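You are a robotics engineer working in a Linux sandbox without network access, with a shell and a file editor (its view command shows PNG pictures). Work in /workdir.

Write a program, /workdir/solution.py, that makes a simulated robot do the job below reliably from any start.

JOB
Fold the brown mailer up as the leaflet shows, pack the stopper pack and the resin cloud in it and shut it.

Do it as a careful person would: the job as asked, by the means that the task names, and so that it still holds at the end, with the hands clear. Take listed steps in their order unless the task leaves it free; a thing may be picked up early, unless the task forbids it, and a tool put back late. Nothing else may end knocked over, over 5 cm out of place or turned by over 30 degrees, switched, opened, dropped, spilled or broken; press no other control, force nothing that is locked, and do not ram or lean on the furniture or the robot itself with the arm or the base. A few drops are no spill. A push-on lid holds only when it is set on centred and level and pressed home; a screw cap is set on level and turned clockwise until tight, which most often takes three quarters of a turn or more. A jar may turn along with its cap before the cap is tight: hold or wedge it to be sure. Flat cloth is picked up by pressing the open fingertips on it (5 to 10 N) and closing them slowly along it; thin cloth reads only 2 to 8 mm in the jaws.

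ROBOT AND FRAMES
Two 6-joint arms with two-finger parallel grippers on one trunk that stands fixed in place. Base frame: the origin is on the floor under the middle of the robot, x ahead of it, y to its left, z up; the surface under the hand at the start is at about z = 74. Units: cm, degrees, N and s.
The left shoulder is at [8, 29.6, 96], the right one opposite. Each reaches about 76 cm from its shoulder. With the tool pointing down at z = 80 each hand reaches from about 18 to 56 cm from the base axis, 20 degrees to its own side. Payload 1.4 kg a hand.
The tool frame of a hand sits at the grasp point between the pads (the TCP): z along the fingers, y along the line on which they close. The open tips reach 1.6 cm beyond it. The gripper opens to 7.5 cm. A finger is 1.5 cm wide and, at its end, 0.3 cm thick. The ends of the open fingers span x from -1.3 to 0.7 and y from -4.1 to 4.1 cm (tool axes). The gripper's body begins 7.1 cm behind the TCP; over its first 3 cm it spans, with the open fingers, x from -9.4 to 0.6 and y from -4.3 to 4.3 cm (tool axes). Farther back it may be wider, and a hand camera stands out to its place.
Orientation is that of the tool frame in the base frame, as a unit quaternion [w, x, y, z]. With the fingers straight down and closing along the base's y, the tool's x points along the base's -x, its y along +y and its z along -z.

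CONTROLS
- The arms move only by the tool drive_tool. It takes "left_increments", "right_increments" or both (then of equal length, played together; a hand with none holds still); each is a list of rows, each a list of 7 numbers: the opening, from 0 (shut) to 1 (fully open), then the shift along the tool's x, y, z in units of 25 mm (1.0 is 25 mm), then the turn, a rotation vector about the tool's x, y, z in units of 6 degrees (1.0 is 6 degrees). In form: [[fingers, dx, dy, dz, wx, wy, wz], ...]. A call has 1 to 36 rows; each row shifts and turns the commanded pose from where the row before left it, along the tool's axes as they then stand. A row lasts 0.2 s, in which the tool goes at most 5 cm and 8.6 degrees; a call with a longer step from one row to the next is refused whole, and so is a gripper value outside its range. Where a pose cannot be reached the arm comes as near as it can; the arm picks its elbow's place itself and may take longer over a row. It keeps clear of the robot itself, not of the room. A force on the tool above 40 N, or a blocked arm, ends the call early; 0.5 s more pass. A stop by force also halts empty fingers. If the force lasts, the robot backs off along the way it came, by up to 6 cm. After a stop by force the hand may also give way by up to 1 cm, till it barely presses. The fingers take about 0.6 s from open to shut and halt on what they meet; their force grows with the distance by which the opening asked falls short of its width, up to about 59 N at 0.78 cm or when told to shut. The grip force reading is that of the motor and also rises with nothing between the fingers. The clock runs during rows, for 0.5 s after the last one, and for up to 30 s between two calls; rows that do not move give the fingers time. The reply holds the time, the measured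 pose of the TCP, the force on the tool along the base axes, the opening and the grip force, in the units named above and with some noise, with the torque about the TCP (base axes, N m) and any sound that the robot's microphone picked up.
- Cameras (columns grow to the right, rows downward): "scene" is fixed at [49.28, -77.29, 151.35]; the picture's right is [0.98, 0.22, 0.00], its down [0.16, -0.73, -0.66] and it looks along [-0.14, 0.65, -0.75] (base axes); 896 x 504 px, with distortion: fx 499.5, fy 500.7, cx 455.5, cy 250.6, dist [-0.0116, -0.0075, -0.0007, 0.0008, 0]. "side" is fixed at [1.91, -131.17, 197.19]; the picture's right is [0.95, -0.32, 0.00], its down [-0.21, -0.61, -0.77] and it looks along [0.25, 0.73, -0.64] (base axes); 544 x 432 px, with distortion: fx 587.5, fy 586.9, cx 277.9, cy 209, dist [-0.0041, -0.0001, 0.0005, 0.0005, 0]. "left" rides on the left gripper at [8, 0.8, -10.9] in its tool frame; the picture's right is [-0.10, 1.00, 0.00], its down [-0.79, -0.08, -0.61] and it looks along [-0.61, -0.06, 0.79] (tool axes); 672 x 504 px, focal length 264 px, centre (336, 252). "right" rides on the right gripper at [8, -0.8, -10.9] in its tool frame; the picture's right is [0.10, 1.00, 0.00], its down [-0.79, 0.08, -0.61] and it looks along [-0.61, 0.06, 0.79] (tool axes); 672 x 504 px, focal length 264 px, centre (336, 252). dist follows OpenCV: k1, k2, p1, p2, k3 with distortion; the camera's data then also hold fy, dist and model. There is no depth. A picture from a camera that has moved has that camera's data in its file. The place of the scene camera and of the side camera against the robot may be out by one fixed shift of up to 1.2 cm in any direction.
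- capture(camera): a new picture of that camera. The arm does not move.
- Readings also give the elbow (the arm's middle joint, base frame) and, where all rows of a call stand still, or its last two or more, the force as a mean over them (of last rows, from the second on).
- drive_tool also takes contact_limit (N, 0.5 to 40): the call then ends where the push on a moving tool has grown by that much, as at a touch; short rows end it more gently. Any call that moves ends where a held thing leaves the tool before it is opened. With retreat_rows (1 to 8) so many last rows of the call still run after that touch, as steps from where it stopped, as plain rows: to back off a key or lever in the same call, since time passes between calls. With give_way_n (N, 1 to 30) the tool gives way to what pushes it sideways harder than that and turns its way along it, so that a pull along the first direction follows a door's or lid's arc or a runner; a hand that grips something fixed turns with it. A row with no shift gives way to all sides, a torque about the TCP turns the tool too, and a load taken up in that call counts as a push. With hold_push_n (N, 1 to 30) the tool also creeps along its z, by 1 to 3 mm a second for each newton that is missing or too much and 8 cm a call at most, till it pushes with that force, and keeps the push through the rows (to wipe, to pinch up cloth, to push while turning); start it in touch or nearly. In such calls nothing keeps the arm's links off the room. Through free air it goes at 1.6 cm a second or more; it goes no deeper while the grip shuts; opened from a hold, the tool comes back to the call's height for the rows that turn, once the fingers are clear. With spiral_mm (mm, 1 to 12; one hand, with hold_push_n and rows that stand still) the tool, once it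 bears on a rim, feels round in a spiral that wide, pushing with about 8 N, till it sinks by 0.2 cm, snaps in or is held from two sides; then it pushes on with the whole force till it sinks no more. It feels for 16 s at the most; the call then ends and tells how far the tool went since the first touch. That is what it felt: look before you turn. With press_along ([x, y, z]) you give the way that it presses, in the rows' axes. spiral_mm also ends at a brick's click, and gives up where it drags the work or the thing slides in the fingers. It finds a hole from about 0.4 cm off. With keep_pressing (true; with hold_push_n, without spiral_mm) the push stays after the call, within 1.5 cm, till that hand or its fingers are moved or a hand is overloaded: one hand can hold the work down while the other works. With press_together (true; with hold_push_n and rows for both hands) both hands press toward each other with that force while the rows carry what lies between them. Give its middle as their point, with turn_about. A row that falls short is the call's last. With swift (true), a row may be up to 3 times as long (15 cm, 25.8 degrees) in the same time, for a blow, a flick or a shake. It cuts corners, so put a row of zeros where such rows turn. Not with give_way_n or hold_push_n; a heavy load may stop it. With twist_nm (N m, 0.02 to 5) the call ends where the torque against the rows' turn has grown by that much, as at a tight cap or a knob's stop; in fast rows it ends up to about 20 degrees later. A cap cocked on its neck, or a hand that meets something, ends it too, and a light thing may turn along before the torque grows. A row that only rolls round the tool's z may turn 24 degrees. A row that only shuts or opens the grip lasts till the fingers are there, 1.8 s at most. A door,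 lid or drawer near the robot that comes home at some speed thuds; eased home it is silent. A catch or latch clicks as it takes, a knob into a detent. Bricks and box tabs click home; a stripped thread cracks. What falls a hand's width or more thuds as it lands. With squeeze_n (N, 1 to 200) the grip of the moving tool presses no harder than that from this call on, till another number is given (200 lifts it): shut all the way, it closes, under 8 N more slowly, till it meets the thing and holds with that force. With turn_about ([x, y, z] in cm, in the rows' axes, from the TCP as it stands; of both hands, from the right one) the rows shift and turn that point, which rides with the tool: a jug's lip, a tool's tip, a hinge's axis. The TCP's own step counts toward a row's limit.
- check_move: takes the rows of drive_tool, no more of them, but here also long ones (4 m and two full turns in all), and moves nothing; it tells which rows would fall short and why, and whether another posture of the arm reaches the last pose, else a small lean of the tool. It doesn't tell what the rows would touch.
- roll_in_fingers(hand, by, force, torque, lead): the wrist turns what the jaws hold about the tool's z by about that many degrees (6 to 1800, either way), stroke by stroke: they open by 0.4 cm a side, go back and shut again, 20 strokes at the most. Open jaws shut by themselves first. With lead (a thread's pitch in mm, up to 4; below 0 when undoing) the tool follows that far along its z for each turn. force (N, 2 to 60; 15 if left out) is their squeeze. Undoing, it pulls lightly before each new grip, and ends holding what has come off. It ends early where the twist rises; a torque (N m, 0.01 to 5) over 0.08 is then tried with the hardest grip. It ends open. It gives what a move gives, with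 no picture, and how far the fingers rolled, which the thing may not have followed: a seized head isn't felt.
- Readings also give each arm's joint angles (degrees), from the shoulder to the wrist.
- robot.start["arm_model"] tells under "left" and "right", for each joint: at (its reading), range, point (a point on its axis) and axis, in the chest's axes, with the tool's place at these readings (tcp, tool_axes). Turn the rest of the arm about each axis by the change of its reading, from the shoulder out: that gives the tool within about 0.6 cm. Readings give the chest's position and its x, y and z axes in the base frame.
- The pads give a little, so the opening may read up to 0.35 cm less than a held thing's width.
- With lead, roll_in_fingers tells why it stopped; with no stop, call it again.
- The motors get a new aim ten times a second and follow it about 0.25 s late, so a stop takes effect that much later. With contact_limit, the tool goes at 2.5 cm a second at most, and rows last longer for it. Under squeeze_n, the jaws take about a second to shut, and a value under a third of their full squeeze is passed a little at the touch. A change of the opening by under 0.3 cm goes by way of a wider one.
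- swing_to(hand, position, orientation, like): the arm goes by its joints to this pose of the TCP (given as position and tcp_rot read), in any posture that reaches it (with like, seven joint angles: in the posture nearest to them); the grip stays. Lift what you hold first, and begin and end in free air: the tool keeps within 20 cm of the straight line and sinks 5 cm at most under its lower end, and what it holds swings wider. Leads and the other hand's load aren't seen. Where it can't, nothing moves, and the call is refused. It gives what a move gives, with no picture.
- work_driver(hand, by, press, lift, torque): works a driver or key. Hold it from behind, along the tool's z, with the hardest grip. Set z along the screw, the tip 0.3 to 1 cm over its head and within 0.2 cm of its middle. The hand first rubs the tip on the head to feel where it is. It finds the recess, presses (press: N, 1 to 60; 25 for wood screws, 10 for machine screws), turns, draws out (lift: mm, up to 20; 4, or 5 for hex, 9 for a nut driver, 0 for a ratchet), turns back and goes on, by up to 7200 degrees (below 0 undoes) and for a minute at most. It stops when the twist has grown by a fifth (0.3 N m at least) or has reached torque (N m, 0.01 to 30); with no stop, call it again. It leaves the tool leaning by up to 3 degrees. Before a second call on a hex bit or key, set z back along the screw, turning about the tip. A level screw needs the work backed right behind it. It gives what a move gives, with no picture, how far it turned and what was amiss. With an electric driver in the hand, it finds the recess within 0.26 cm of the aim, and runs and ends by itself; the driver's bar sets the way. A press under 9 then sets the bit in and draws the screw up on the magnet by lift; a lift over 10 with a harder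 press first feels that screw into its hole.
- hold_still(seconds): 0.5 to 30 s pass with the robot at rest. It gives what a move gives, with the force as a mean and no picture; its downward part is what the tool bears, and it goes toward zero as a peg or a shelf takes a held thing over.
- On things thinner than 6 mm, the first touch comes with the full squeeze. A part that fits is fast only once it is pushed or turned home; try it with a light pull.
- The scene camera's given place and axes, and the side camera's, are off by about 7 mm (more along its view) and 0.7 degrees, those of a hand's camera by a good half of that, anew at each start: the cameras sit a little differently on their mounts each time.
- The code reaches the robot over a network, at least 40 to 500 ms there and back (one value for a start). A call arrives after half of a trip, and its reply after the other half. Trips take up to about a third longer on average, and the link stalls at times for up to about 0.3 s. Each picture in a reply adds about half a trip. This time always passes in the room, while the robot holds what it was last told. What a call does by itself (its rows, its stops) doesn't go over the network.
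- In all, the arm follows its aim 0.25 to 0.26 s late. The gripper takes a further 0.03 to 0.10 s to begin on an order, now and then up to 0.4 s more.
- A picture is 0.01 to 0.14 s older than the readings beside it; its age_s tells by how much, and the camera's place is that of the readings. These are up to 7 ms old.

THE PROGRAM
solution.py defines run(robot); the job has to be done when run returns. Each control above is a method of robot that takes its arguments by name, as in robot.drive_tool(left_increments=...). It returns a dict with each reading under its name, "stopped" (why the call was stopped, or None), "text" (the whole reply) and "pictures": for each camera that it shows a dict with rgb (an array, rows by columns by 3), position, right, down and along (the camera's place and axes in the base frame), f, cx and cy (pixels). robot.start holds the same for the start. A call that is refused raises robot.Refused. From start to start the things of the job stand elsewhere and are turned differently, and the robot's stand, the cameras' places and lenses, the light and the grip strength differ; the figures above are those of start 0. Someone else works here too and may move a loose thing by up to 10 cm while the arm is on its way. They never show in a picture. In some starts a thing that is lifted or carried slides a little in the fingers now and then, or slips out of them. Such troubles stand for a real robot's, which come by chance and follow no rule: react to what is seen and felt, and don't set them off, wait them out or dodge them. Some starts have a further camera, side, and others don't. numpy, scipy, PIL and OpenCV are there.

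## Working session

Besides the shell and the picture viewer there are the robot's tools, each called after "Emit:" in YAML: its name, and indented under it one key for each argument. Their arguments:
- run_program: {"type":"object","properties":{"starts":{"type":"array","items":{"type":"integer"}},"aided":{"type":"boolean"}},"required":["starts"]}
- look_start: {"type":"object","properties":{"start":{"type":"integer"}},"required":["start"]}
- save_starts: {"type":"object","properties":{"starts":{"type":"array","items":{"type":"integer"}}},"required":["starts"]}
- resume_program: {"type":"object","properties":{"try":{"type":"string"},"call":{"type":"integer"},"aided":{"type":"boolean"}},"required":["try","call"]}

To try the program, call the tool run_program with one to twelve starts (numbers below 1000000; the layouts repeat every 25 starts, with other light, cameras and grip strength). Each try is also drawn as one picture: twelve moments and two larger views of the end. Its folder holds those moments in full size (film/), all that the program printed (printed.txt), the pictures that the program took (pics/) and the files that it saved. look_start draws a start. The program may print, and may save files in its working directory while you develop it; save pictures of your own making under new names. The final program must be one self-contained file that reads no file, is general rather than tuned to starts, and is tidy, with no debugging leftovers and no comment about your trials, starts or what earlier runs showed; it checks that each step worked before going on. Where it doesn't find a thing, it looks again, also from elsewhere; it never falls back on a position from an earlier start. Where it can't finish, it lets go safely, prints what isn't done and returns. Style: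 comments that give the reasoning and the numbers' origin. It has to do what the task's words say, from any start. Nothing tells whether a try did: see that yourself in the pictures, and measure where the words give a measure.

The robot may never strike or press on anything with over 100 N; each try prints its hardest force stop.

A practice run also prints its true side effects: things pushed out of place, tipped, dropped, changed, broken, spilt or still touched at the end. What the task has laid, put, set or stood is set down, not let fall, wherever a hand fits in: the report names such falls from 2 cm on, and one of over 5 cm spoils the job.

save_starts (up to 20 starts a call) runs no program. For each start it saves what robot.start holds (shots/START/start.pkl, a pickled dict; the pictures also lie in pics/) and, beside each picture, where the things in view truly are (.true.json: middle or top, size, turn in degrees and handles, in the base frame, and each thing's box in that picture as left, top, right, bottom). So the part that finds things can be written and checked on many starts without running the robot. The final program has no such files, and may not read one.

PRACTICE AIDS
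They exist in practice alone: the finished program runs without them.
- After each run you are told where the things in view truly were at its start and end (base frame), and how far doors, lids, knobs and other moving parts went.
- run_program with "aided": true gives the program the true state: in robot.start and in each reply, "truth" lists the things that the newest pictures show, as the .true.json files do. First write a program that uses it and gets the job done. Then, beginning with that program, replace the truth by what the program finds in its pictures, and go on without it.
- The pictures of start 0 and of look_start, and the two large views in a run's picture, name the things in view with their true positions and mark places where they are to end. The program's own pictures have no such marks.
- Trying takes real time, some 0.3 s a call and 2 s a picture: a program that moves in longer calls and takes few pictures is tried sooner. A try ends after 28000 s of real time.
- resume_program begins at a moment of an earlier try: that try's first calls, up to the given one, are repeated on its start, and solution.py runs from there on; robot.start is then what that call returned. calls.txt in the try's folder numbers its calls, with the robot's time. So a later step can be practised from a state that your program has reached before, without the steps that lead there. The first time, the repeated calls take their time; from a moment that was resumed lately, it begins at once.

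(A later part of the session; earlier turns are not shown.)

Emit:
run_program:
  starts: [0,2,11,13,19,20]
  aided: true

```text
start 0: the program ran to its end; ended at 848 s after 362 calls; force stops 0; side effects: mailer right inner is still touched; picture: runs/063_start0/film.png
truly, at the start (base frame, cm): brown mailer middle [44.7, 9.5, 74.1], turned -96.0 degrees; stopper pack middle [35.6, -30.9, 75.0], turned 92.0 degrees; brown mailer inside top [45.1, 9.5, 74.3], turned -96.0 degrees; resin cloud middle [40.2, 46.5, 74.9], turned -17.0 degrees; brown mailer right front ear middle [35.5, -0.4, 74.1], turned to -0.0 degrees (shut 90.0, open 0.0); brown mailer left front ear middle [37.7, 21.0, 74.1], turned to -0.0 degrees (shut 90.0, open 0.0); brown mailer right wall top middle [43.2, -5.9, 74.1], turned to -0.0 degrees (shut 90.0, open 0.0); brown mailer right outer wall middle [43.5, -2.4, 74.1], turned to -0.0 degrees (shut 90.0, open 0.0); brown mailer right inner wall middle [42.9, -9.3, 74.1], turned to -0.0 degrees (shut 90.0, open 0.0); brown mailer front wall middle [36.5, 10.3, 74.1], turned to 0.0 degrees (shut 90.0, open 0.0); brown mailer left outer wall middle [45.9, 21.5, 74.1], turned to -0.0 degrees (shut 90.0, open 0.0); brown mailer left wall top middle [46.3, 24.9, 74.1], turned to -0.0 degrees (shut 90.0, open 0.0); brown mailer left inner wall middle [46.6, 28.3, 74.1], turned to -0.0 degrees (shut 90.0, open 0.0); brown mailer right back ear middle [51.8, -2.0, 74.1], turned to 0.0 degrees (shut 90.0, open 0.0); brown mailer left back ear middle [53.9, 19.4, 74.1], turned to 0.0 degrees (shut 90.0, open 0.0); brown mailer back wall middle [53.0, 8.7, 74.1], turned to -0.0 degrees (shut 90.0, open 0.0)
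truly, at the end (base frame, cm): brown mailer middle [48.9, 10.1, 74.1], turned -52.0 degrees; stopper pack middle [35.6, -30.9, 75.0], turned 92.0 degrees; brown mailer inside top [49.3, 10.4, 74.3], turned -52.0 degrees; resin cloud middle [35.0, 43.8, 74.9], turned -9.0 degrees; brown mailer right inner wall middle [60.5, -4.8, 74.2], turned to 0.1 degrees (shut 90.0, open 0.0); brown mailer right wall top middle [58.5, -2.1, 74.2], turned to -0.2 degrees (shut 90.0, open 0.0); brown mailer right outer wall middle [56.3, 0.7, 74.2], turned to 0.0 degrees (shut 90.0, open 0.0); brown mailer right front ear middle [51.2, -1.7, 77.1], turned to -1.0 degrees (shut 90.0, open 0.0); brown mailer right back ear middle [60.0, 5.1, 77.1], turned to -1.0 degrees (shut 90.0, open 0.0); brown mailer left lid wing middle [48.3, 22.3, 85.3], turned to -0.5 degrees (shut 90.0, open 0.0); brown mailer left front ear middle [38.0, 15.2, 77.1], turned to -0.9 degrees (shut 90.0, open 0.0); brown mailer left inner wall middle [37.3, 25.0, 74.2], turned to 0.1 degrees (shut 90.0, open 0.0); brown mailer left wall top middle [39.4, 22.3, 74.2], turned to -0.1 degrees (shut 90.0, open 0.0); brown mailer left outer wall middle [41.6, 19.6, 74.2], turned to 0.5 degrees (shut 90.0, open 0.0); brown mailer left back ear middle [46.9, 22.1, 77.1], turned to -3.5 degrees (shut 90.0, open 0.0); brown mailer right lid wing middle [60.6, 6.5, 85.3], turned to 0.0 degrees (shut 90.0, open 0.0)
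truly, parts that move: brown mailer right front ear turns from 90 (shut) to 0 (open) degrees: -0 at the start, -10.8 to 0.2 on the way, -1 at the end; brown mailer left front ear turns from 90 (shut) to 0 (open) degrees: -0 at the start, -10.8 to 0.3 on the way, -0.9 at the end; brown mailer right wall top turns from 90 (shut) to 0 (open) degrees: -0 at the start, -0.4 to 0.8 on the way, -0.2 at the end; brown mailer right outer wall turns from 90 (shut) to 0 (open) degrees: -0 at the start, -0.9 to 2.6 on the way, 0 at the end; brown mailer right inner wall turns from 90 (shut) to 0 (open) degrees: -0 at the start, -0 to 1 on the way, 0.1 at the end; brown mailer front wall turns from 90 (shut) to 0 (open) degrees: 0 at the start, 0 to 141.7 on the way, 83.8 at the end; brown mailer left outer wall turns from 90 (shut) to 0 (open) degrees: -0 at the start, -0.5 to 0.7 on the way, 0.5 at the end; brown mailer left wall top turns from 90 (shut) to 0 (open) degrees: -0 at the start, -0.7 to 0.9 on the way, -0.1 at the end

start 2: the program ran to its end; ended at 353 s after 172 calls; force stops 0; side effects: none; picture: runs/063_start2/film.png
truly, at the start (base frame, cm): brown mailer middle [47.2, -2.8, 74.2], turned -55.0 degrees; stopper pack middle [42.5, -36.8, 75.0], turned 175.0 degrees; brown mailer inside top [47.5, -2.6, 74.3], turned -55.0 degrees; resin cloud middle [41.0, 30.4, 74.9], turned -33.0 degrees; brown mailer left inner wall middle [36.3, 12.6, 74.2], turned to -0.0 degrees (shut 90.0, open 0.0); brown mailer left wall top middle [38.3, 9.8, 74.2], turned to -0.0 degrees (shut 90.0, open 0.0); brown mailer left outer wall middle [40.3, 7.0, 74.2], turned to 0.0 degrees (shut 90.0, open 0.0); brown mailer left front ear middle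 [34.4, 1.3, 74.2], turned to -0.0 degrees (shut 90.0, open 0.0); brown mailer left back ear middle [47.7, 10.7, 74.2], turned to -0.0 degrees (shut 90.0, open 0.0); brown mailer front wall middle [40.5, -7.6, 74.2], turned to -0.0 degrees (shut 90.0, open 0.0); brown mailer left lid wing middle [54.9, 14.8, 74.2], turned to -0.0 degrees (shut 90.0, open 0.0); brown mailer back wall middle [54.0, 2.0, 74.2], turned to -0.0 degrees (shut 90.0, open 0.0); brown mailer right front ear middle [46.7, -16.3, 74.2], turned to -0.0 degrees (shut 90.0, open 0.0); brown mailer lid middle [60.7, 6.7, 74.2], turned to -0.0 degrees (shut 90.0, open 0.0); brown mailer right outer wall middle [54.1, -12.6, 74.2], turned to 0.0 degrees (shut 90.0, open 0.0); brown mailer right wall top middle [56.1, -15.5, 74.2], turned to -0.0 degrees (shut 90.0, open 0.0)
truly, at the end (base frame, cm): brown mailer middle [45.1, 3.1, 74.7], turned -48.0 degrees; stopper pack middle [42.5, -36.8, 75.0], turned 175.0 degrees; brown mailer inside top [45.4, 3.3, 74.8], turned -48.0 degrees; resin cloud middle [40.9, 35.5, 74.9], turned 8.0 degrees; brown mailer front wall middle [39.0, -2.4, 76.0], turned to 8.7 degrees (shut 90.0, open 0.0); brown mailer right front ear middle [46.3, -10.3, 76.0], turned to 0.4 degrees (shut 90.0, open 0.0); brown mailer left inner wall middle [32.5, 17.1, 74.7], turned to -0.0 degrees (shut 90.0, open 0.0); brown mailer left wall top middle [34.8, 14.6, 74.7], turned to 0.2 degrees (shut 90.0, open 0.0); brown mailer left outer wall middle [37.1, 12.0, 74.7], turned to -0.0 degrees (shut 90.0, open 0.0); brown mailer left back ear middle [44.0, 16.5, 74.2], turned to 0.8 degrees (shut 90.0, open 0.0); brown mailer right outer wall middle [53.1, -5.9, 74.7], turned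 to 0.1 degrees (shut 90.0, open 0.0); brown mailer left front ear middle [31.9, 5.7, 76.0], turned to 0.1 degrees (shut 90.0, open 0.0); brown mailer right wall top middle [55.4, -8.5, 74.7], turned to -0.3 degrees (shut 90.0, open 0.0); brown mailer left lid wing middle [50.7, 21.4, 74.2], turned to 0.4 degrees (shut 90.0, open 0.0); brown mailer right inner wall middle [57.7, -11.0, 74.7], turned to 0.3 degrees (shut 90.0, open 0.0); brown mailer back wall middle [51.3, 8.6, 74.2], turned to 5.8 degrees (shut 90.0, open 0.0)
truly, parts that move: brown mailer left inner wall turns from 90 (shut) to 0 (open) degrees: -0 at the start, -0 to -0 on the way, -0 at the end; brown mailer left wall top turns from 90 (shut) to 0 (open) degrees: -0 at the start, -0 to 0.3 on the way, 0.2 at the end; brown mailer left outer wall turns from 90 (shut) to 0 (open) degrees: 0 at the start, 0 to 0.6 on the way, -0 at the end; brown mailer left front ear turns from 90 (shut) to 0 (open) degrees: -0 at the start, -0 to 0.1 on the way, 0.1 at the end; brown mailer left back ear turns from 90 (shut) to 0 (open) degrees: -0 at the start, -0 to 7.8 on the way, 0.8 at the end; brown mailer front wall turns from 90 (shut) to 0 (open) degrees: -0 at the start, -0 to 54.7 on the way, 8.7 at the end; brown mailer left lid wing turns from 90 (shut) to 0 (open) degrees: -0 at the start, -0 to 0.4 on the way, 0.4 at the end; brown mailer back wall turns from 90 (shut) to 0 (open) degrees: -0 at the start, -0.2 to 55.3 on the way, 5.8 at the end

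start 11: the program ran to its end; ended at 418 s after 192 calls; force stops 0; side effects: none; picture: runs/063_start11/film.png
truly, at the start (base frame, cm): brown mailer middle [37.0, 1.4, 74.1], turned -61.0 degrees; stopper pack middle [40.5, -29.9, 75.0], turned 90.0 degrees; brown mailer inside top [37.3, 1.6, 74.3], turned -61.0 degrees; resin cloud middle [39.6, 31.8, 74.9], turned -162.0 degrees; long gold ray middle [30.9, -55.7, 74.6], turned 93.0 degrees; long gold ray middle [36.1, -55.7, 74.6], turned 88.0 degrees; brown mailer left outer wall middle [31.1, 11.8, 74.1], turned to -0.0 degrees (shut 90.0, open 0.0); brown mailer left wall top middle [29.4, 14.9, 74.1], turned to -0.0 degrees (shut 90.0, open 0.0); brown mailer left inner wall middle [27.7, 17.8, 74.1], turned to -0.0 degrees (shut 90.0, open 0.0); round mirror middle [42.5, -43.0, 74.7], turned -90.0 degrees; brown mailer left back ear middle [38.8, 14.8, 74.1], turned to 0.0 degrees (shut 90.0, open 0.0); brown mailer left front ear middle [24.6, 6.7, 74.1], turned to -0.0 degrees (shut 90.0, open 0.0); long gold ray middle [41.0, -55.7, 74.6], turned 91.0 degrees; brown mailer back wall middle [44.2, 5.5, 74.1], turned to -0.0 degrees (shut 90.0, open 0.0); brown mailer front wall middle [29.8, -2.7, 74.1], turned to 0.0 degrees (shut 90.0, open 0.0); long gold ray middle [46.1, -55.7, 74.6], turned 87.0 degrees
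truly, at the end (base frame, cm): brown mailer middle [45.8, 11.9, 74.7], turned -42.0 degrees; stopper pack middle [29.6, -35.6, 75.0], turned -84.0 degrees; brown mailer inside top [46.1, 12.2, 74.8], turned -42.0 degrees; resin cloud middle [47.4, 40.4, 74.9], turned -168.0 degrees; brown mailer front wall middle [40.4, 5.8, 76.1], turned to 8.5 degrees (shut 90.0, open 0.0); brown mailer left front ear middle [32.4, 13.1, 76.0], turned to 0.3 degrees (shut 90.0, open 0.0); brown mailer left inner wall middle [31.7, 24.5, 74.7], turned to 0.4 degrees (shut 90.0, open 0.0); brown mailer left wall top middle [34.2, 22.2, 74.7], turned to -0.4 degrees (shut 90.0, open 0.0); brown mailer left outer wall middle [36.8, 19.9, 74.7], turned to 0.1 degrees (shut 90.0, open 0.0); brown mailer left back ear middle [43.2, 25.1, 74.2], turned to 1.2 degrees (shut 90.0, open 0.0); brown mailer right front ear middle [48.5, -1.2, 76.0], turned to 0.2 degrees (shut 90.0, open 0.0); brown mailer left lid wing middle [49.2, 30.8, 74.2], turned to 0.2 degrees (shut 90.0, open 0.0); brown mailer back wall middle [51.3, 18.1, 74.2], turned to 6.2 degrees (shut 90.0, open 0.0); brown mailer right outer wall middle [54.8, 4.0, 74.7], turned to 0.0 degrees (shut 90.0, open 0.0); brown mailer right wall top middle [57.4, 1.7, 74.7], turned to -0.3 degrees (shut 90.0, open 0.0); brown mailer right back ear middle [59.2, 10.9, 74.2], turned to 0.3 degrees (shut 90.0, open 0.0)
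truly, parts that move: brown mailer left outer wall turns from 90 (shut) to 0 (open) degrees: -0 at the start, -0 to 0.3 on the way, 0.1 at the end; brown mailer left wall top turns from 90 (shut) to 0 (open) degrees: -0 at the start, -0.4 to 0.5 on the way, -0.4 at the end; brown mailer left inner wall turns from 90 (shut) to 0 (open) degrees: -0 at the start, -0 to 0.5 on the way, 0.4 at the end; brown mailer left back ear turns from 90 (shut) to 0 (open) degrees: 0 at the start, 0 to 1.4 on the way, 1.2 at the end; brown mailer left front ear turns from 90 (shut) to 0 (open) degrees: -0 at the start, -0 to 0.3 on the way, 0.3 at the end; brown mailer back wall turns from 90 (shut) to 0 (open) degrees: -0 at the start, -0.1 to 57.8 on the way, 6.2 at the end; brown mailer front wall turns from 90 (shut) to 0 (open) degrees: 0 at the start, 0 to 25.2 on the way, 8.5 at the end; brown mailer right front ear turns from 90 (shut) to 0 (open) degrees: -0 at the start, -0 to 0.2 on the way, 0.2 at the end

start 13: the program ran to its end; ended at 854 s after 385 calls; force stops 0; side effects: mailer right inner is still touched; picture: runs/063_start13/film.png
truly, at the start (base frame, cm): brown mailer middle [47.3, -7.7, 74.1], turned -101.0 degrees; stopper pack middle [42.9, -22.7, 75.3], turned -6.0 degrees; brown mailer inside top [47.7, -7.7, 74.3], turned -101.0 degrees; resin cloud middle [70.4, 22.3, 74.9], turned 56.0 degrees; brown mailer right front ear middle [37.2, -16.7, 74.2], turned to -0.0 degrees (shut 90.0, open 0.0); brown mailer left front ear middle [41.3, 4.4, 74.1], turned to -0.0 degrees (shut 90.0, open 0.0); brown mailer right wall top middle [44.3, -22.9, 74.1], turned to 0.0 degrees (shut 90.0, open 0.0); brown mailer right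 inner wall middle [43.6, -26.2, 74.1], turned to 0.0 degrees (shut 90.0, open 0.0); brown mailer right outer wall middle [45.0, -19.4, 74.1], turned to -0.0 degrees (shut 90.0, open 0.0); brown mailer front wall middle [39.2, -6.1, 74.2], turned to -0.0 degrees (shut 90.0, open 0.0); brown mailer left wall top middle [50.2, 7.5, 74.1], turned to 0.0 degrees (shut 90.0, open 0.0); brown mailer left outer wall middle [49.6, 4.1, 74.1], turned to -0.0 degrees (shut 90.0, open 0.0); brown mailer left inner wall middle [50.9, 10.9, 74.1], turned to 0.0 degrees (shut 90.0, open 0.0); brown mailer right back ear middle [53.2, -19.8, 74.2], turned to -0.0 degrees (shut 90.0, open 0.0); brown mailer back wall middle [55.4, -9.3, 74.1], turned to -0.0 degrees (shut 90.0, open 0.0); brown mailer left back ear middle [57.3, 1.3, 74.1], turned to 0.0 degrees (shut 90.0, open 0.0)
truly, at the end (base frame, cm): brown mailer middle [47.5, 2.6, 74.1], turned -47.0 degrees; stopper pack middle [44.1, -45.4, 75.0], turned -22.0 degrees; brown mailer inside top [47.8, 2.9, 74.3], turned -47.0 degrees; resin cloud middle [66.2, 34.4, 74.9], turned 3.0 degrees; brown mailer right inner wall middle [60.3, -11.3, 74.1], turned to 0.0 degrees (shut 90.0, open 0.0); brown mailer right wall top middle [58.0, -8.8, 74.1], turned to -0.1 degrees (shut 90.0, open 0.0); brown mailer right outer wall middle [55.6, -6.2, 74.2], turned to 0.0 degrees (shut 90.0, open 0.0); brown mailer right front ear middle [50.7, -9.0, 77.1], turned to -1.0 degrees (shut 90.0, open 0.0); brown mailer right back ear middle [58.9, -1.4, 77.1], turned to -1.1 degrees (shut 90.0, open 0.0); brown mailer left lid wing middle [45.9, 14.7, 85.3], turned to -0.2 degrees (shut 90.0, open 0.0); brown mailer left front ear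 middle [36.1, 6.8, 77.1], turned to -1.0 degrees (shut 90.0, open 0.0); brown mailer left inner wall middle [34.7, 16.5, 74.3], turned to 0.0 degrees (shut 90.0, open 0.0); brown mailer left wall top middle [37.0, 14.0, 74.2], turned to -0.0 degrees (shut 90.0, open 0.0); brown mailer left outer wall middle [39.3, 11.5, 74.2], turned to 0.6 degrees (shut 90.0, open 0.0); brown mailer right lid wing middle [59.4, 0.0, 85.3], turned to 0.4 degrees (shut 90.0, open 0.0); brown mailer left back ear middle [44.4, 14.5, 77.1], turned to -3.6 degrees (shut 90.0, open 0.0)
truly, parts that move: brown mailer right front ear turns from 90 (shut) to 0 (open) degrees: -0 at the start, -11.7 to 0.9 on the way, -1 at the end; brown mailer left front ear turns from 90 (shut) to 0 (open) degrees: -0 at the start, -11.7 to 0.3 on the way, -1 at the end; brown mailer right wall top turns from 90 (shut) to 0 (open) degrees: 0 at the start, -0.7 to 0.7 on the way, -0.1 at the end; brown mailer right inner wall turns from 90 (shut) to 0 (open) degrees: 0 at the start, 0 to 1.1 on the way, 0 at the end; brown mailer right outer wall turns from 90 (shut) to 0 (open) degrees: -0 at the start, -2 to 2.8 on the way, 0 at the end; brown mailer front wall turns from 90 (shut) to 0 (open) degrees: -0 at the start, -0 to 142.1 on the way, 83.9 at the end; brown mailer left wall top turns from 90 (shut) to 0 (open) degrees: 0 at the start, -0.5 to 0.4 on the way, -0 at the end; brown mailer left outer wall turns from 90 (shut) to 0 (open) degrees: -0 at the start, -0.6 to 1 on the way, 0.6 at the end

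start 19: the program ran to its end; ended at 852 s after 378 calls; force stops 0; side effects: none; picture: runs/063_start19/film.png
truly, at the start (base frame, cm): brown mailer middle [42.9, 29.2, 74.2], turned -4.0 degrees; stopper pack middle [65.5, 14.4, 75.0], turned 109.0 degrees; brown mailer inside top [42.9, 29.6, 74.3], turned -4.0 degrees; resin cloud middle [19.7, 52.7, 74.9], turned -164.0 degrees; brown mailer left wall top middle [27.5, 30.4, 74.2], turned to -0.0 degrees (shut 90.0, open 0.0); brown mailer left inner wall middle [24.1, 30.7, 74.2], turned to -0.0 degrees (shut 90.0, open 0.0); brown mailer left back ear middle [32.8, 38.2, 74.2], turned to -0.0 degrees (shut 90.0, open 0.0); brown mailer left outer wall middle [30.9, 30.1, 74.2], turned to -0.0 degrees (shut 90.0, open 0.0); brown mailer left lid wing middle [34.2, 46.4, 74.2], turned to -0.0 degrees (shut 90.0, open 0.0); brown mailer left front ear middle [31.6, 21.9, 74.2], turned to -0.0 degrees (shut 90.0, open 0.0); brown mailer back wall middle [43.5, 37.5, 74.2], turned to -0.1 degrees (shut 90.0, open 0.0); brown mailer lid middle [44.1, 45.6, 74.2], turned to 0.0 degrees (shut 90.0, open 0.0); brown mailer front wall middle [42.3, 21.0, 74.2], turned to -0.0 degrees (shut 90.0, open 0.0); brown mailer tuck flap middle [44.7, 53.4, 74.2], turned to 0.0 degrees (shut 90.0, open 0.0); brown mailer right back ear middle [54.2, 36.6, 74.2], turned to -0.0 degrees (shut 90.0, open 0.0); brown mailer right outer wall middle [54.9, 28.3, 74.2], turned to -0.0 degrees (shut 90.0, open 0.0)
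truly, at the end (base frame, cm): brown mailer middle [46.3, 17.7, 74.1], turned -56.0 degrees; stopper pack middle [63.4, 50.5, 75.0], turned -159.0 degrees; brown mailer inside top [46.6, 17.9, 74.3], turned -56.0 degrees; resin cloud middle [19.7, 52.7, 74.9], turned -164.0 degrees; brown mailer right inner wall middle [56.9, 2.1, 74.2], turned to -0.1 degrees (shut 90.0, open 0.0); brown mailer right wall top middle [55.0, 4.9, 74.2], turned to -0.3 degrees (shut 90.0, open 0.0); brown mailer right outer wall middle [53.0, 7.8, 74.2], turned to 0.2 degrees (shut 90.0, open 0.0); brown mailer right front ear middle [47.8, 5.7, 77.1], turned to -1.1 degrees (shut 90.0, open 0.0); brown mailer right back ear middle [57.0, 12.0, 77.1], turned to -1.4 degrees (shut 90.0, open 0.0); brown mailer left lid wing middle [46.3, 29.8, 85.3], turned to -0.3 degrees (shut 90.0, open 0.0); brown mailer left front ear middle [35.7, 23.5, 77.1], turned to -1.1 degrees (shut 90.0, open 0.0); brown mailer left inner wall middle [35.7, 33.3, 74.2], turned to 0.3 degrees (shut 90.0, open 0.0); brown mailer left wall top middle [37.6, 30.5, 74.2], turned to -0.4 degrees (shut 90.0, open 0.0); brown mailer left outer wall middle [39.6, 27.6, 74.2], turned to 0.4 degrees (shut 90.0, open 0.0); brown mailer left back ear middle [44.9, 29.8, 77.1], turned to -2.2 degrees (shut 90.0, open 0.0); brown mailer right lid wing middle [57.5, 13.2, 85.3], turned to 0.2 degrees (shut 90.0, open 0.0)
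truly, parts that move: brown mailer left wall top turns from 90 (shut) to 0 (open) degrees: -0 at the start, -0.7 to 0.4 on the way, -0.4 at the end; brown mailer left inner wall turns from 90 (shut) to 0 (open) degrees: -0 at the start, -0.1 to 0.7 on the way, 0.3 at the end; brown mailer left back ear turns from 90 (shut) to 0 (open) degrees: -0 at the start, -16.3 to 21.3 on the way, -2.2 at the end; brown mailer left outer wall turns from 90 (shut) to 0 (open) degrees: -0 at the start, -0.1 to 0.9 on the way, 0.4 at the end; brown mailer left lid wing turns from 90 (shut) to 0 (open) degrees: -0 at the start, -3.3 to 13.5 on the way, -0.3 at the end; brown mailer left front ear turns from 90 (shut) to 0 (open) degrees: -0 at the start, -13.3 to 0.1 on the way, -1.1 at the end; brown mailer back wall turns from 90 (shut) to 0 (open) degrees: -0.1 at the start, -0.2 to 103.6 on the way, 92.7 at the end; brown mailer lid turns from 90 (shut) to 0 (open) degrees: 0 at the start, -2 to 2.3 on the way, -0.3 at the end

start 20: the program ran to its end; ended at 929 s after 388 calls; force stops 0; side effects: order stoppers on the floor; picture: runs/063_start20/film.png
truly, at the start (base frame, cm): brown mailer middle [32.9, 18.0, 74.1], turned -38.0 degrees; stopper pack middle [53.7, -5.9, 75.0], turned 179.0 degrees; brown mailer inside top [33.1, 18.3, 74.3], turned -38.0 degrees; resin cloud middle [19.7, 46.2, 74.9], turned -151.0 degrees; brown mailer left lid wing middle [35.2, 37.1, 74.1], turned to 0.0 degrees (shut 90.0, open 0.0); brown mailer left back ear middle [29.5, 31.1, 74.1], turned to 0.0 degrees (shut 90.0, open 0.0); brown mailer lid middle [43.1, 30.9, 74.1], turned to -0.0 degrees (shut 90.0, open 0.0); brown mailer tuck flap middle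 [47.9, 37.0, 74.1], turned to -0.0 degrees (shut 90.0, open 0.0); brown mailer back wall middle [38.1, 24.6, 74.1], turned to -0.0 degrees (shut 90.0, open 0.0); brown mailer left outer wall middle [23.5, 25.5, 74.1], turned to -0.0 degrees (shut 90.0, open 0.0); brown mailer left wall top middle [20.7, 27.6, 74.1], turned to -0.0 degrees (shut 90.0, open 0.0); brown mailer left inner wall middle [18.1, 29.7, 74.1], turned to -0.0 degrees (shut 90.0, open 0.0); brown mailer right lid wing middle [50.9, 24.7, 74.1], turned to 0.0 degrees (shut 90.0, open 0.0); brown mailer right back ear middle [46.4, 17.8, 74.1], turned to 0.0 degrees (shut 90.0, open 0.0); brown mailer left front ear middle [19.4, 18.3, 74.1], turned to -0.0 degrees (shut 90.0, open 0.0); brown mailer front wall middle [27.8, 11.5, 74.1], turned to -0.0 degrees (shut 90.0, open 0.0)
truly, at the end (base frame, cm): brown mailer middle [40.4, 16.6, 74.1], turned -63.0 degrees; stopper pack middle [53.3, -5.7, 1.0], turned -63.0 degrees; brown mailer inside top [40.8, 16.8, 74.3], turned -63.0 degrees; resin cloud middle [17.7, 49.4, 74.9], turned 172.0 degrees; brown mailer right inner wall middle [49.1, -0.1, 74.2], turned to 0.1 degrees (shut 90.0, open 0.0); brown mailer right wall top middle [47.6, 2.9, 74.2], turned to -0.1 degrees (shut 90.0, open 0.0); brown mailer right outer wall middle [45.9, 6.0, 74.2], turned to 0.0 degrees (shut 90.0, open 0.0); brown mailer right front ear middle [40.5, 4.6, 77.1], turned to -0.9 degrees (shut 90.0, open 0.0); brown mailer right back ear middle [50.4, 9.7, 77.1], turned to -1.0 degrees (shut 90.0, open 0.0); brown mailer left lid wing middle [41.8, 28.6, 85.3], turned to -0.1 degrees (shut 90.0, open 0.0); brown mailer left front ear middle [30.6, 23.7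, 77.1], turned to -0.9 degrees (shut 90.0, open 0.0); brown mailer left inner wall middle [31.7, 33.4, 74.2], turned to 0.2 degrees (shut 90.0, open 0.0); brown mailer left wall top middle [33.3, 30.4, 74.2], turned to -0.1 degrees (shut 90.0, open 0.0); brown mailer left outer wall middle [34.9, 27.3, 74.2], turned to 0.4 degrees (shut 90.0, open 0.0); brown mailer left back ear middle [40.5, 28.8, 77.1], turned to -3.1 degrees (shut 90.0, open 0.0); brown mailer right lid wing middle [51.0, 10.9, 85.3], turned to 0.2 degrees (shut 90.0, open 0.0)
truly, parts that move: brown mailer left lid wing turns from 90 (shut) to 0 (open) degrees: 0 at the start, -1.8 to 15.8 on the way, -0.1 at the end; brown mailer left back ear turns from 90 (shut) to 0 (open) degrees: 0 at the start, -14.4 to 23.6 on the way, -3.1 at the end; brown mailer lid turns from 90 (shut) to 0 (open) degrees: -0 at the start, -0.5 to 2.2 on the way, -0.2 at the end; brown mailer tuck flap turns from 90 (shut) to 0 (open) degrees: -0 at the start, -0 to 0.3 on the way, 0.2 at the end; brown mailer back wall turns from 90 (shut) to 0 (open) degrees: -0 at the start, -0.1 to 97 on the way, 89.9 at the end; brown mailer left outer wall turns from 90 (shut) to 0 (open) degrees: -0 at the start, -0.6 to 1.5 on the way, 0.4 at the end; brown mailer left wall top turns from 90 (shut) to 0 (open) degrees: -0 at the start, -0.5 to 0.2 on the way, -0.1 at the end; brown mailer left inner wall turns from 90 (shut) to 0 (open) degrees: -0 at the start, -0 to 0.6 on the way, 0.2 at the end
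```

```bash
cd /workdir; ./brief 63
```

```text
0: @survey:35 gc14 @clear:49 slide[-16.0.0.2][16.0.0. slide[-16.0.0.2][5.-8.0. -1(0) 23(20) @pf:97 slide[-16.0.0.2][5.-8.0. -1(0) 5(7) 28(30) @pb:152 slide[-16.0.0.2][5.-8.0. 30(28) slide[-16.0.0.2][5.-8.0. 28(10) lost lost 83(84) @front:244 lost 81(89?) lost lost 81(89?) lost lost lost 81(97?) lost lost 81(90?) FAILED back the crease 'back' does not stay folded
2: @survey:35 gc14 @clear:49 slide[-5.8.0.2][5.-8.0.2 slide[-5.15.0.2][10.0.0. 27(25) @pf:84 slide[-5.8.0.2][5.-8.0.2 0(2) 0(1) 23(25) @pb:142 slide[-5.8.0.2][5.-8.0.2 reloc F:look as expected routeleft90910 routeleft87117 F:reach reloc FAILED front the mailer does not look as expected
11: @survey:35 gp14 gc14 gc14 gc14 @clear:72 21(18) @pf:85 slide[-5.8.0.2][5.-8.0.2 1(2) 3(5) 4(5) 25(26) @pb:152 slide[-16.0.0.2][5.-8.0. slide[-5.15.0.2][-5.-8.0 reloc F:look as expected routeleft342926 routeleft34009 F:reach reloc FAILED front the mailer does not look as expected
13: @survey:35 gp14 gc-37 gc14 @clear:69 slide[-16.0.0.2][5.0.0.2 slide[-5.8.0.2][5.-8.0.2 slide[-5.8.0.2][5.-8.0.2 slide[-5.8.0.2][5.-8.0.2 slide[-5.8.0.2][5.-8.0.2 25(24) @pf:136 slide[-5.8.0.2][5.-8.0.2 24(26) @pb:164 slide[-5.8.0.2][5.-8.0.2 reloc slide[-5.8.0.2][5.-8.0.2 36(34) slide[-5.8.0.2][5.-8.0.2 33(10) lost 84(85) @front:264 lost lost lost 80(88?) lost lost lost lost 81(105?) lost lost lost 80(92?) lost lost 81(93?) FAILED back the crease 'back' does not stay folded
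19: @survey:35 gp6 @clear:49 27(25) @pf:62 slide[-5.8.0.2][5.-8.0.2 slide[-5.15.0.2][5.0.0.2 reloc slide[-16.0.0.2][10.0.0. -1(-0) 4(5) 28(29) @pb:146 slide[-16.0.0.2][5.0.0.2 36(34) slide[-16.0.0.2][5.0.0.2 slide[-16.0.0.2][16.0.0. slide[-16.0.0.2][16.0.0. lost 85(85) @front:258 lost lost 82(90?) lost lost 81(96?) lost lost 81(91?) lost lost lost 81(93?) FAILED back the crease 'back' does not stay folded
20: @survey:35 gp14 gc9 @clear:63 slide[-5.15.0.2][5.0.0.2 lost 27(26) @pf:90 slide[-5.15.0.2][5.0.0.2 reloc slide[-16.0.0.2][5.0.0.2 slide[-16.0.0.2][5.0.0.2 slide[-16.0.0.2][5.0.0.2 slide[-16.0.0.2][5.0.0.2 23(54?) @pb:170 slide[-16.0.0.2][5.0.0.2 slide[-16.0.0.2][5.0.0.2 slide[-16.0.0.2][5.0.0.2 slide[-16.0.0.2][5.0.0.2 slide[-16.0.0.2][5.0.0.2 slide[-16.0.0.2][5.0.0.2 85(85) @front:271 lost 81(90?) lost 81(90?) lost lost lost 81(97?) lost lost lost 81(90?) FAILED back the crease 'back' does not stay folded
```

```bash
cd /workdir && cat > ll <<'E'
#!/bin/bash
# ll run/start from to : waypoints with truth on one line
V=1 /workdir/lg "$@" | sed -E 's/TRUE \[[^]]*\]//; s/>> stopped in (row [0-9]+) \((.)[a-z]* hand\): the (held thing|force).*/>>\1 \2 \3/' | cut -c1-170 | paste -sd' ' | sed 's/ \.\([0-9]\)/\n\1/g; s/  */ /g'
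E
chmod +x ll; ./ll 63/0 pb | grep -A7 "most" | cut -c1-200 | head -50
```

```text
219 l [4.8 -5.2 4.3] off [-0.3 0.6 0.3] F [3 -2 3] g 0.3 -54.0 2 back=27 front=84 spot [48 10 -54] -> [48 10 -45] 18 8 most 145
222 l [4.8 -1.3 1.8] off [-0.1 -0.3 1.2] F [4 -5 7] g 0.8 -46.0 0 back=28 front=136
225 l [4.8 -1.3 1.8] off [-0.1 -0.1 0.8] F [6 -6 11] g 0.8 -46.0 0 back=23 front=140 frontEL=-7 frontER=-7 228 >>row 9 l held thing
229 l [4.8 -5. 4.3] off [0.1 -0.1 -0.1] F [-5 3 0] g 0.4 -47.0 0 back=24 front=88 spot [48 10 -45] -> [48 10 -55] 18 3
234 r [19.5 -1.5 4.2] off [-0. 0.1 -0. ] F [-2 -7 1] g 0.0 -55.0 0 back=26 front=91
236 r [19.5 -1.5 1.4] off [0. 0.2 0.1] F [1 3 1] g 0.0 -55.0 0 back=26 front=91
239 l [6.9 -4.8 9.9] off [0.2 -0.1 -0.3] F [1 -1 -1] g 3.0 -55.0 0 back=26 front=84
242 l [17. 2. 10.] off [0. -0.1 0. ] F [-3 4 0] g 4.4 -55.0 0 back?26 front=84 244 48.5 10.1 -55 err -0.8 -0.4 0 front:83~1(84) m 305/316 @front 244 t=536 == fold back 0
--
248 l [10.6 8. 2.7] off [-0.3 -0.1 0.3] F [1 -7 2] g 1.0 -55.0 4 back=27 backEL=8 front?84 most 145
251 l [10.8 1.9 2.1] off [-0.3 0.1 0.6] F [2 0 3] g 0.9 -52.0 0 back?25 backEL=-10 front?84
254 l [10.8 1.9 2.1] off [-0.2 0.1 0.3] F [-1 -1 6] g 0.9 -52.0 0 back?25 backEL=-8 backER=-4 front?84 257 >>row 5 l held thing
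258 l [10.9 5.1 3.8] off [-0.1 0.1 0.1] F [1 -2 1] g 0.4 -54.0 0 back=89 backEL=-3 front?84
260 l [15.9 5. 5.8] off [-0.1 0.1 0.1] F [-3 2 -5] g 3.0 -53.0 0 back?89 backEL=-3 front?84
263 l [17. -3. 13.] off [-0. -0. 0.] F [2 -2 -1] g 7.5 -53.0 0 back?89 backEL=-3 front?84 266 48.3 10.2 -53 err -0.7 -0.7 -0 back:81~1(89?) m 239/243 == fold back 1
270 r [19.5 -1.5 4.2] off [0.3 -0.3 0. ] F [-2 -8 0] g 0.0 -53.0 0 back?80 backEL=-3 front?84
272 r [19.5 -1.5 1.4] off [0.3 -0.5 0. ] F [1 2 2] g 0.0 -53.0 0 back?80 backEL=-3 front?84
--
278 l [10.9 5.6 3.8] off [0.2 -0.4 -0. ] F [4 -4 3] g 4.5 -53.0 0 back=80 backEL=-3 front?84 most 145
281 l [10.8 1.9 2.1] off [-0.3 0.4 0.9] F [2 1 8] g 0.8 -53.0 0 back?80 backEL=-7 backER=-3 front?84
284 l [10.8 1.9 2.1] off [-0.3 0.3 0.7] F [3 1 10] g 0.8 -53.0 0 back?80 backEL=-5 backER=-6 front?84 wingL=3 287 >>row 5 l held thing 288 >>row 5 l held thing
289 l [10.9 5.1 3.8] off [0. 0.1 0.1] F [2 -3 2] g 0.4 -53.0 0 back=89 backEL=-4 front?84
291 l [15.9 5. 5.8] off [0.1 0.2 -0.1] F [-2 3 -2] g 3.0 -53.0 0 back?89 backEL=-4 front?84
294 l [17. -3. 13.] off [0.1 -0. -0. ] F [0 -1 -3] g 7.5 -53.0 0 back?89 backEL=-4 front?84 297 48.2 10.4 -52 err -0.9 -0.6 1 back:81~1(89?) m 237/240 == fold back 2
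301 r [19.5 -1.5 4.2] off [0.2 -0.4 -0.3] F [-2 -10 -1] g 0.0 -53.0 0 back?80 backEL=-4 front?84
303 r [19.5 -1.5 1.4] off [0.1 -0.4 -0.2] F [-2 -10 1] g 0.0 -53.0 0 back?80 backEL=-4 front?84
--
310 l [10.9 5.6 3.8] off [0.3 -0.3 -0.1] F [2 -2 2] g 4.5 -53.0 0 back=80 backEL=-4 front?84 most 145
313 l [10.8 1.9 2.1] off [-0.2 0.6 0.9] F [1 -1 3] g 0.9 -53.0 0 back?80 backEL=-6 backER=-4 front?84
316 l [10.8 1.9 2.1] off [-0.2 0.3 0.7] F [3 0 9] g 0.9 -53.0 0 back?80 backEL=-4 backER=-5 front?84 wingL=4 319 >>row 6 l held thing 320 >>row 2 l held thing 321 >>row 6 l held thing
322 l [10.9 5.1 3.8] off [0.1 -0.3 0. ] F [0 -2 -1] g 0.4 -52.0 0 back=97 backEL=-4 front?84
324 l [15.9 5. 5.8] off [0. 0.2 -0.1] F [-3 2 -2] g 3.0 -52.0 0 back?97 backEL=-4 front?84
327 l [17. -3. 13.] off [0. 0. 0.1] F [-1 3 -3] g 7.5 -52.0 0 back?97 backEL=-4 front?84 330 48.1 10.2 -52 err -0.8 -0.7 0 back:81~1(97?) m 245/247 == fold back 3
334 r [19.5 -1.5 4.2] off [0.4 -0. 0.3] F [-3 -10 0] g 0.0 -52.0 0 back?81 backEL=-4 front?84
336 r [19.5 -1.5 1.4] off [0.3 -0.1 0.4] F [0 -4 2] g 0.0 -52.0 0 back?81 backEL=-4 front?84
--
342 l [10.9 5.6 3.8] off [0.3 -0.3 -0.1] F [2 -2 3] g 4.5 -52.0 0 back=81 backEL=-4 front?84 most 145
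345 l [10.8 1.9 2.1] off [-0.2 0.5 0.8] F [-1 2 2] g 0.9 -52.0 0 back?81 backEL=-6 backER=-4 front?84 wingL=3
348 l [10.8 1.9 2.1] off [-0.2 0.3 0.6] F [1 4 7] g 0.9 -52.0 0 back?81 backEL=-4 backER=-5 front?84 wingL=4 351 >>row 5 l held thing 352 >>row 2 l held thing
353 l [10.9 5.1 3.8] off [0. 0.1 -0. ] F [1 -3 1] g 0.4 -52.0 1 back=90 backEL=-4 front?84
355 l [15.9 5. 5.8] off [-0. 0.1 -0.1] F [-3 3 -3] g 3.0 -52.0 0 back?90 backEL=-4 front?84
358 l [17. -3. 13.] off [0.1 -0.1 0. ] F [1 -1 -1] g 7.5 -52.0 0 back?90 backEL=-4 front?84 361 47.9 10.4 -52 err -0.8 -0.6 0 back:81~1(90?) m 229/235 FAILED back the crease 'back' does not stay folde
```

```bash
cd /workdir && ./lg 63/20 "" pb | cut -c1-130 | grep -v "^==" | head -62; ./mont v/a.jpg 2 600 runs/063_start20/map.png runs/063_start20/$(ls runs/063_start20 | grep 'p.*scene' | sed -n 4p)
```

```text
#### 063_start20
!! close 22 1.4
SURVEY edge 45 28 [5, 4] [-0.02 0.03] [0 0.08] [0.03 0.09]
35 31.9 18.7 -37 err -1.2 -0.0 1 m 276/288
35 item stopper pack [53 -4.6] 0 err [-0.71 1.29] 2
35 item resin cloud [18.2 46.9] 0 err [-1.48 0.7 ] 1
@survey 35 t=53
spot [32 19 -37] -> [38 22 -35] 18 -3
spot [32 19 -37] -> [48 4 -45] 13 -15
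spot [32 19 -37] -> [46 6 -55] 13 -130
spot [32 19 -37] -> [36 18 -80] 18 -55
spot [32 19 -37] -> [42 12 -80] 18 -75
grip stopper pack 14 right 0 35
37 item stopper pack [53 -4.8] 0.04 err [-0.72 1.1 ] 0
48 item stopper pack [54.1 -6 ] 0.03 err [-0.37 0.96] 1
grip resin cloud 9 left 0 0
51 item resin cloud [18 46.9] 0.04 err [-1.73 0.74] 1
62 item resin cloud [16 50] 0.05 err [-1.72 0.62] 0
@clear 63 t=114 == fold front 0
spot [32 19 -37] -> [38 22 -35] 18 -3
spot [32 19 -37] -> [38 22 -35] 18 -3
slide [-5 15 0.2] [5 0 0.2]
66 32.0 18.7 -38 err -1.1 -0.0 0 m 261/268
74 38.0 22.3 -36 err -1.4 0.3 1 m 170/174
spot [38 22 -36] -> [38 22 -36] 18 18
77 37.8 22.1 -36 err -1.4 -0.0 1 m 136/160
79 37.9 21.7 -36 err -1.1 -0.3 1 m 100/108
86 >> stopped in row 3 (left hand): the held thing left the tool; the commanded pose is now the measured one
90 37.1 21.8 -36 err -1.4 -0.2 1 front:27~1(26) m 229/242
@pf 90 t=177 == fold back 0
spot [37 22 -36] -> [48 2 -50] 12 -7
spot [37 22 -36] -> [48 2 -50] 12 -7
slide [-5 15 0.2] [5 0 0.2]
94 37.4 21.9 -36 err -1.2 0.0 1 m 247/250
102 fit left 16 212 [0.6 0.2 -0 0 -0 1.4]
TRUE relocate [48.5, 4.4, 74.2] -35.0 0 front=27
105 48.0 5.3 -34 err -1.0 0.5 1 m 197/206
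spot [48 5 -34] -> [48 2 -50] 12 -11
slide [-16 0 0.2] [5 0 0.2]
109 48.0 5.1 -34 err -0.8 0.3 1 m 248/265
116 47.6 1.9 -35 err -1.1 0.1 0 m 240/260
spot [48 2 -35] -> [48 2 -50] 12 -4
slide [-16 0 0.2] [5 0 0.2]
120 47.8 2.0 -34 err -0.9 0.3 1 m 218/238
128 47.8 1.8 -37 err -1.0 -0.1 -0 m 241/256
spot [48 2 -37] -> [48 2 -50] 12 2
slide [-16 0 0.2] [5 0 0.2]
132 48.1 1.9 -37 err -0.8 0.1 0 m 217/237
140 48.0 1.9 -38 err -0.9 -0.0 0 m 240/254
spot [48 2 -38] -> [48 2 -50] 12 2
slide [-16 0 0.2] [5 0 0.2]
144 48.2 2.0 -37 err -0.9 0.2 1 m 222/241
148 >> heard: thud
152 48.5 2.3 -42 err -0.9 0.0 0 m 235/254
spot [48 2 -42] -> [48 2 -50] 12 4
155 48.4 2.7 -42 err -1.1 0.3 0 m 178/197
157 48.5 2.7 -42 err -1.1 0.3 0 m 181/196
170 48.6 2.6 -42 err -1.0 0.2 1 back:23~1(54?) m 206/234
@pb 170 t=371
```

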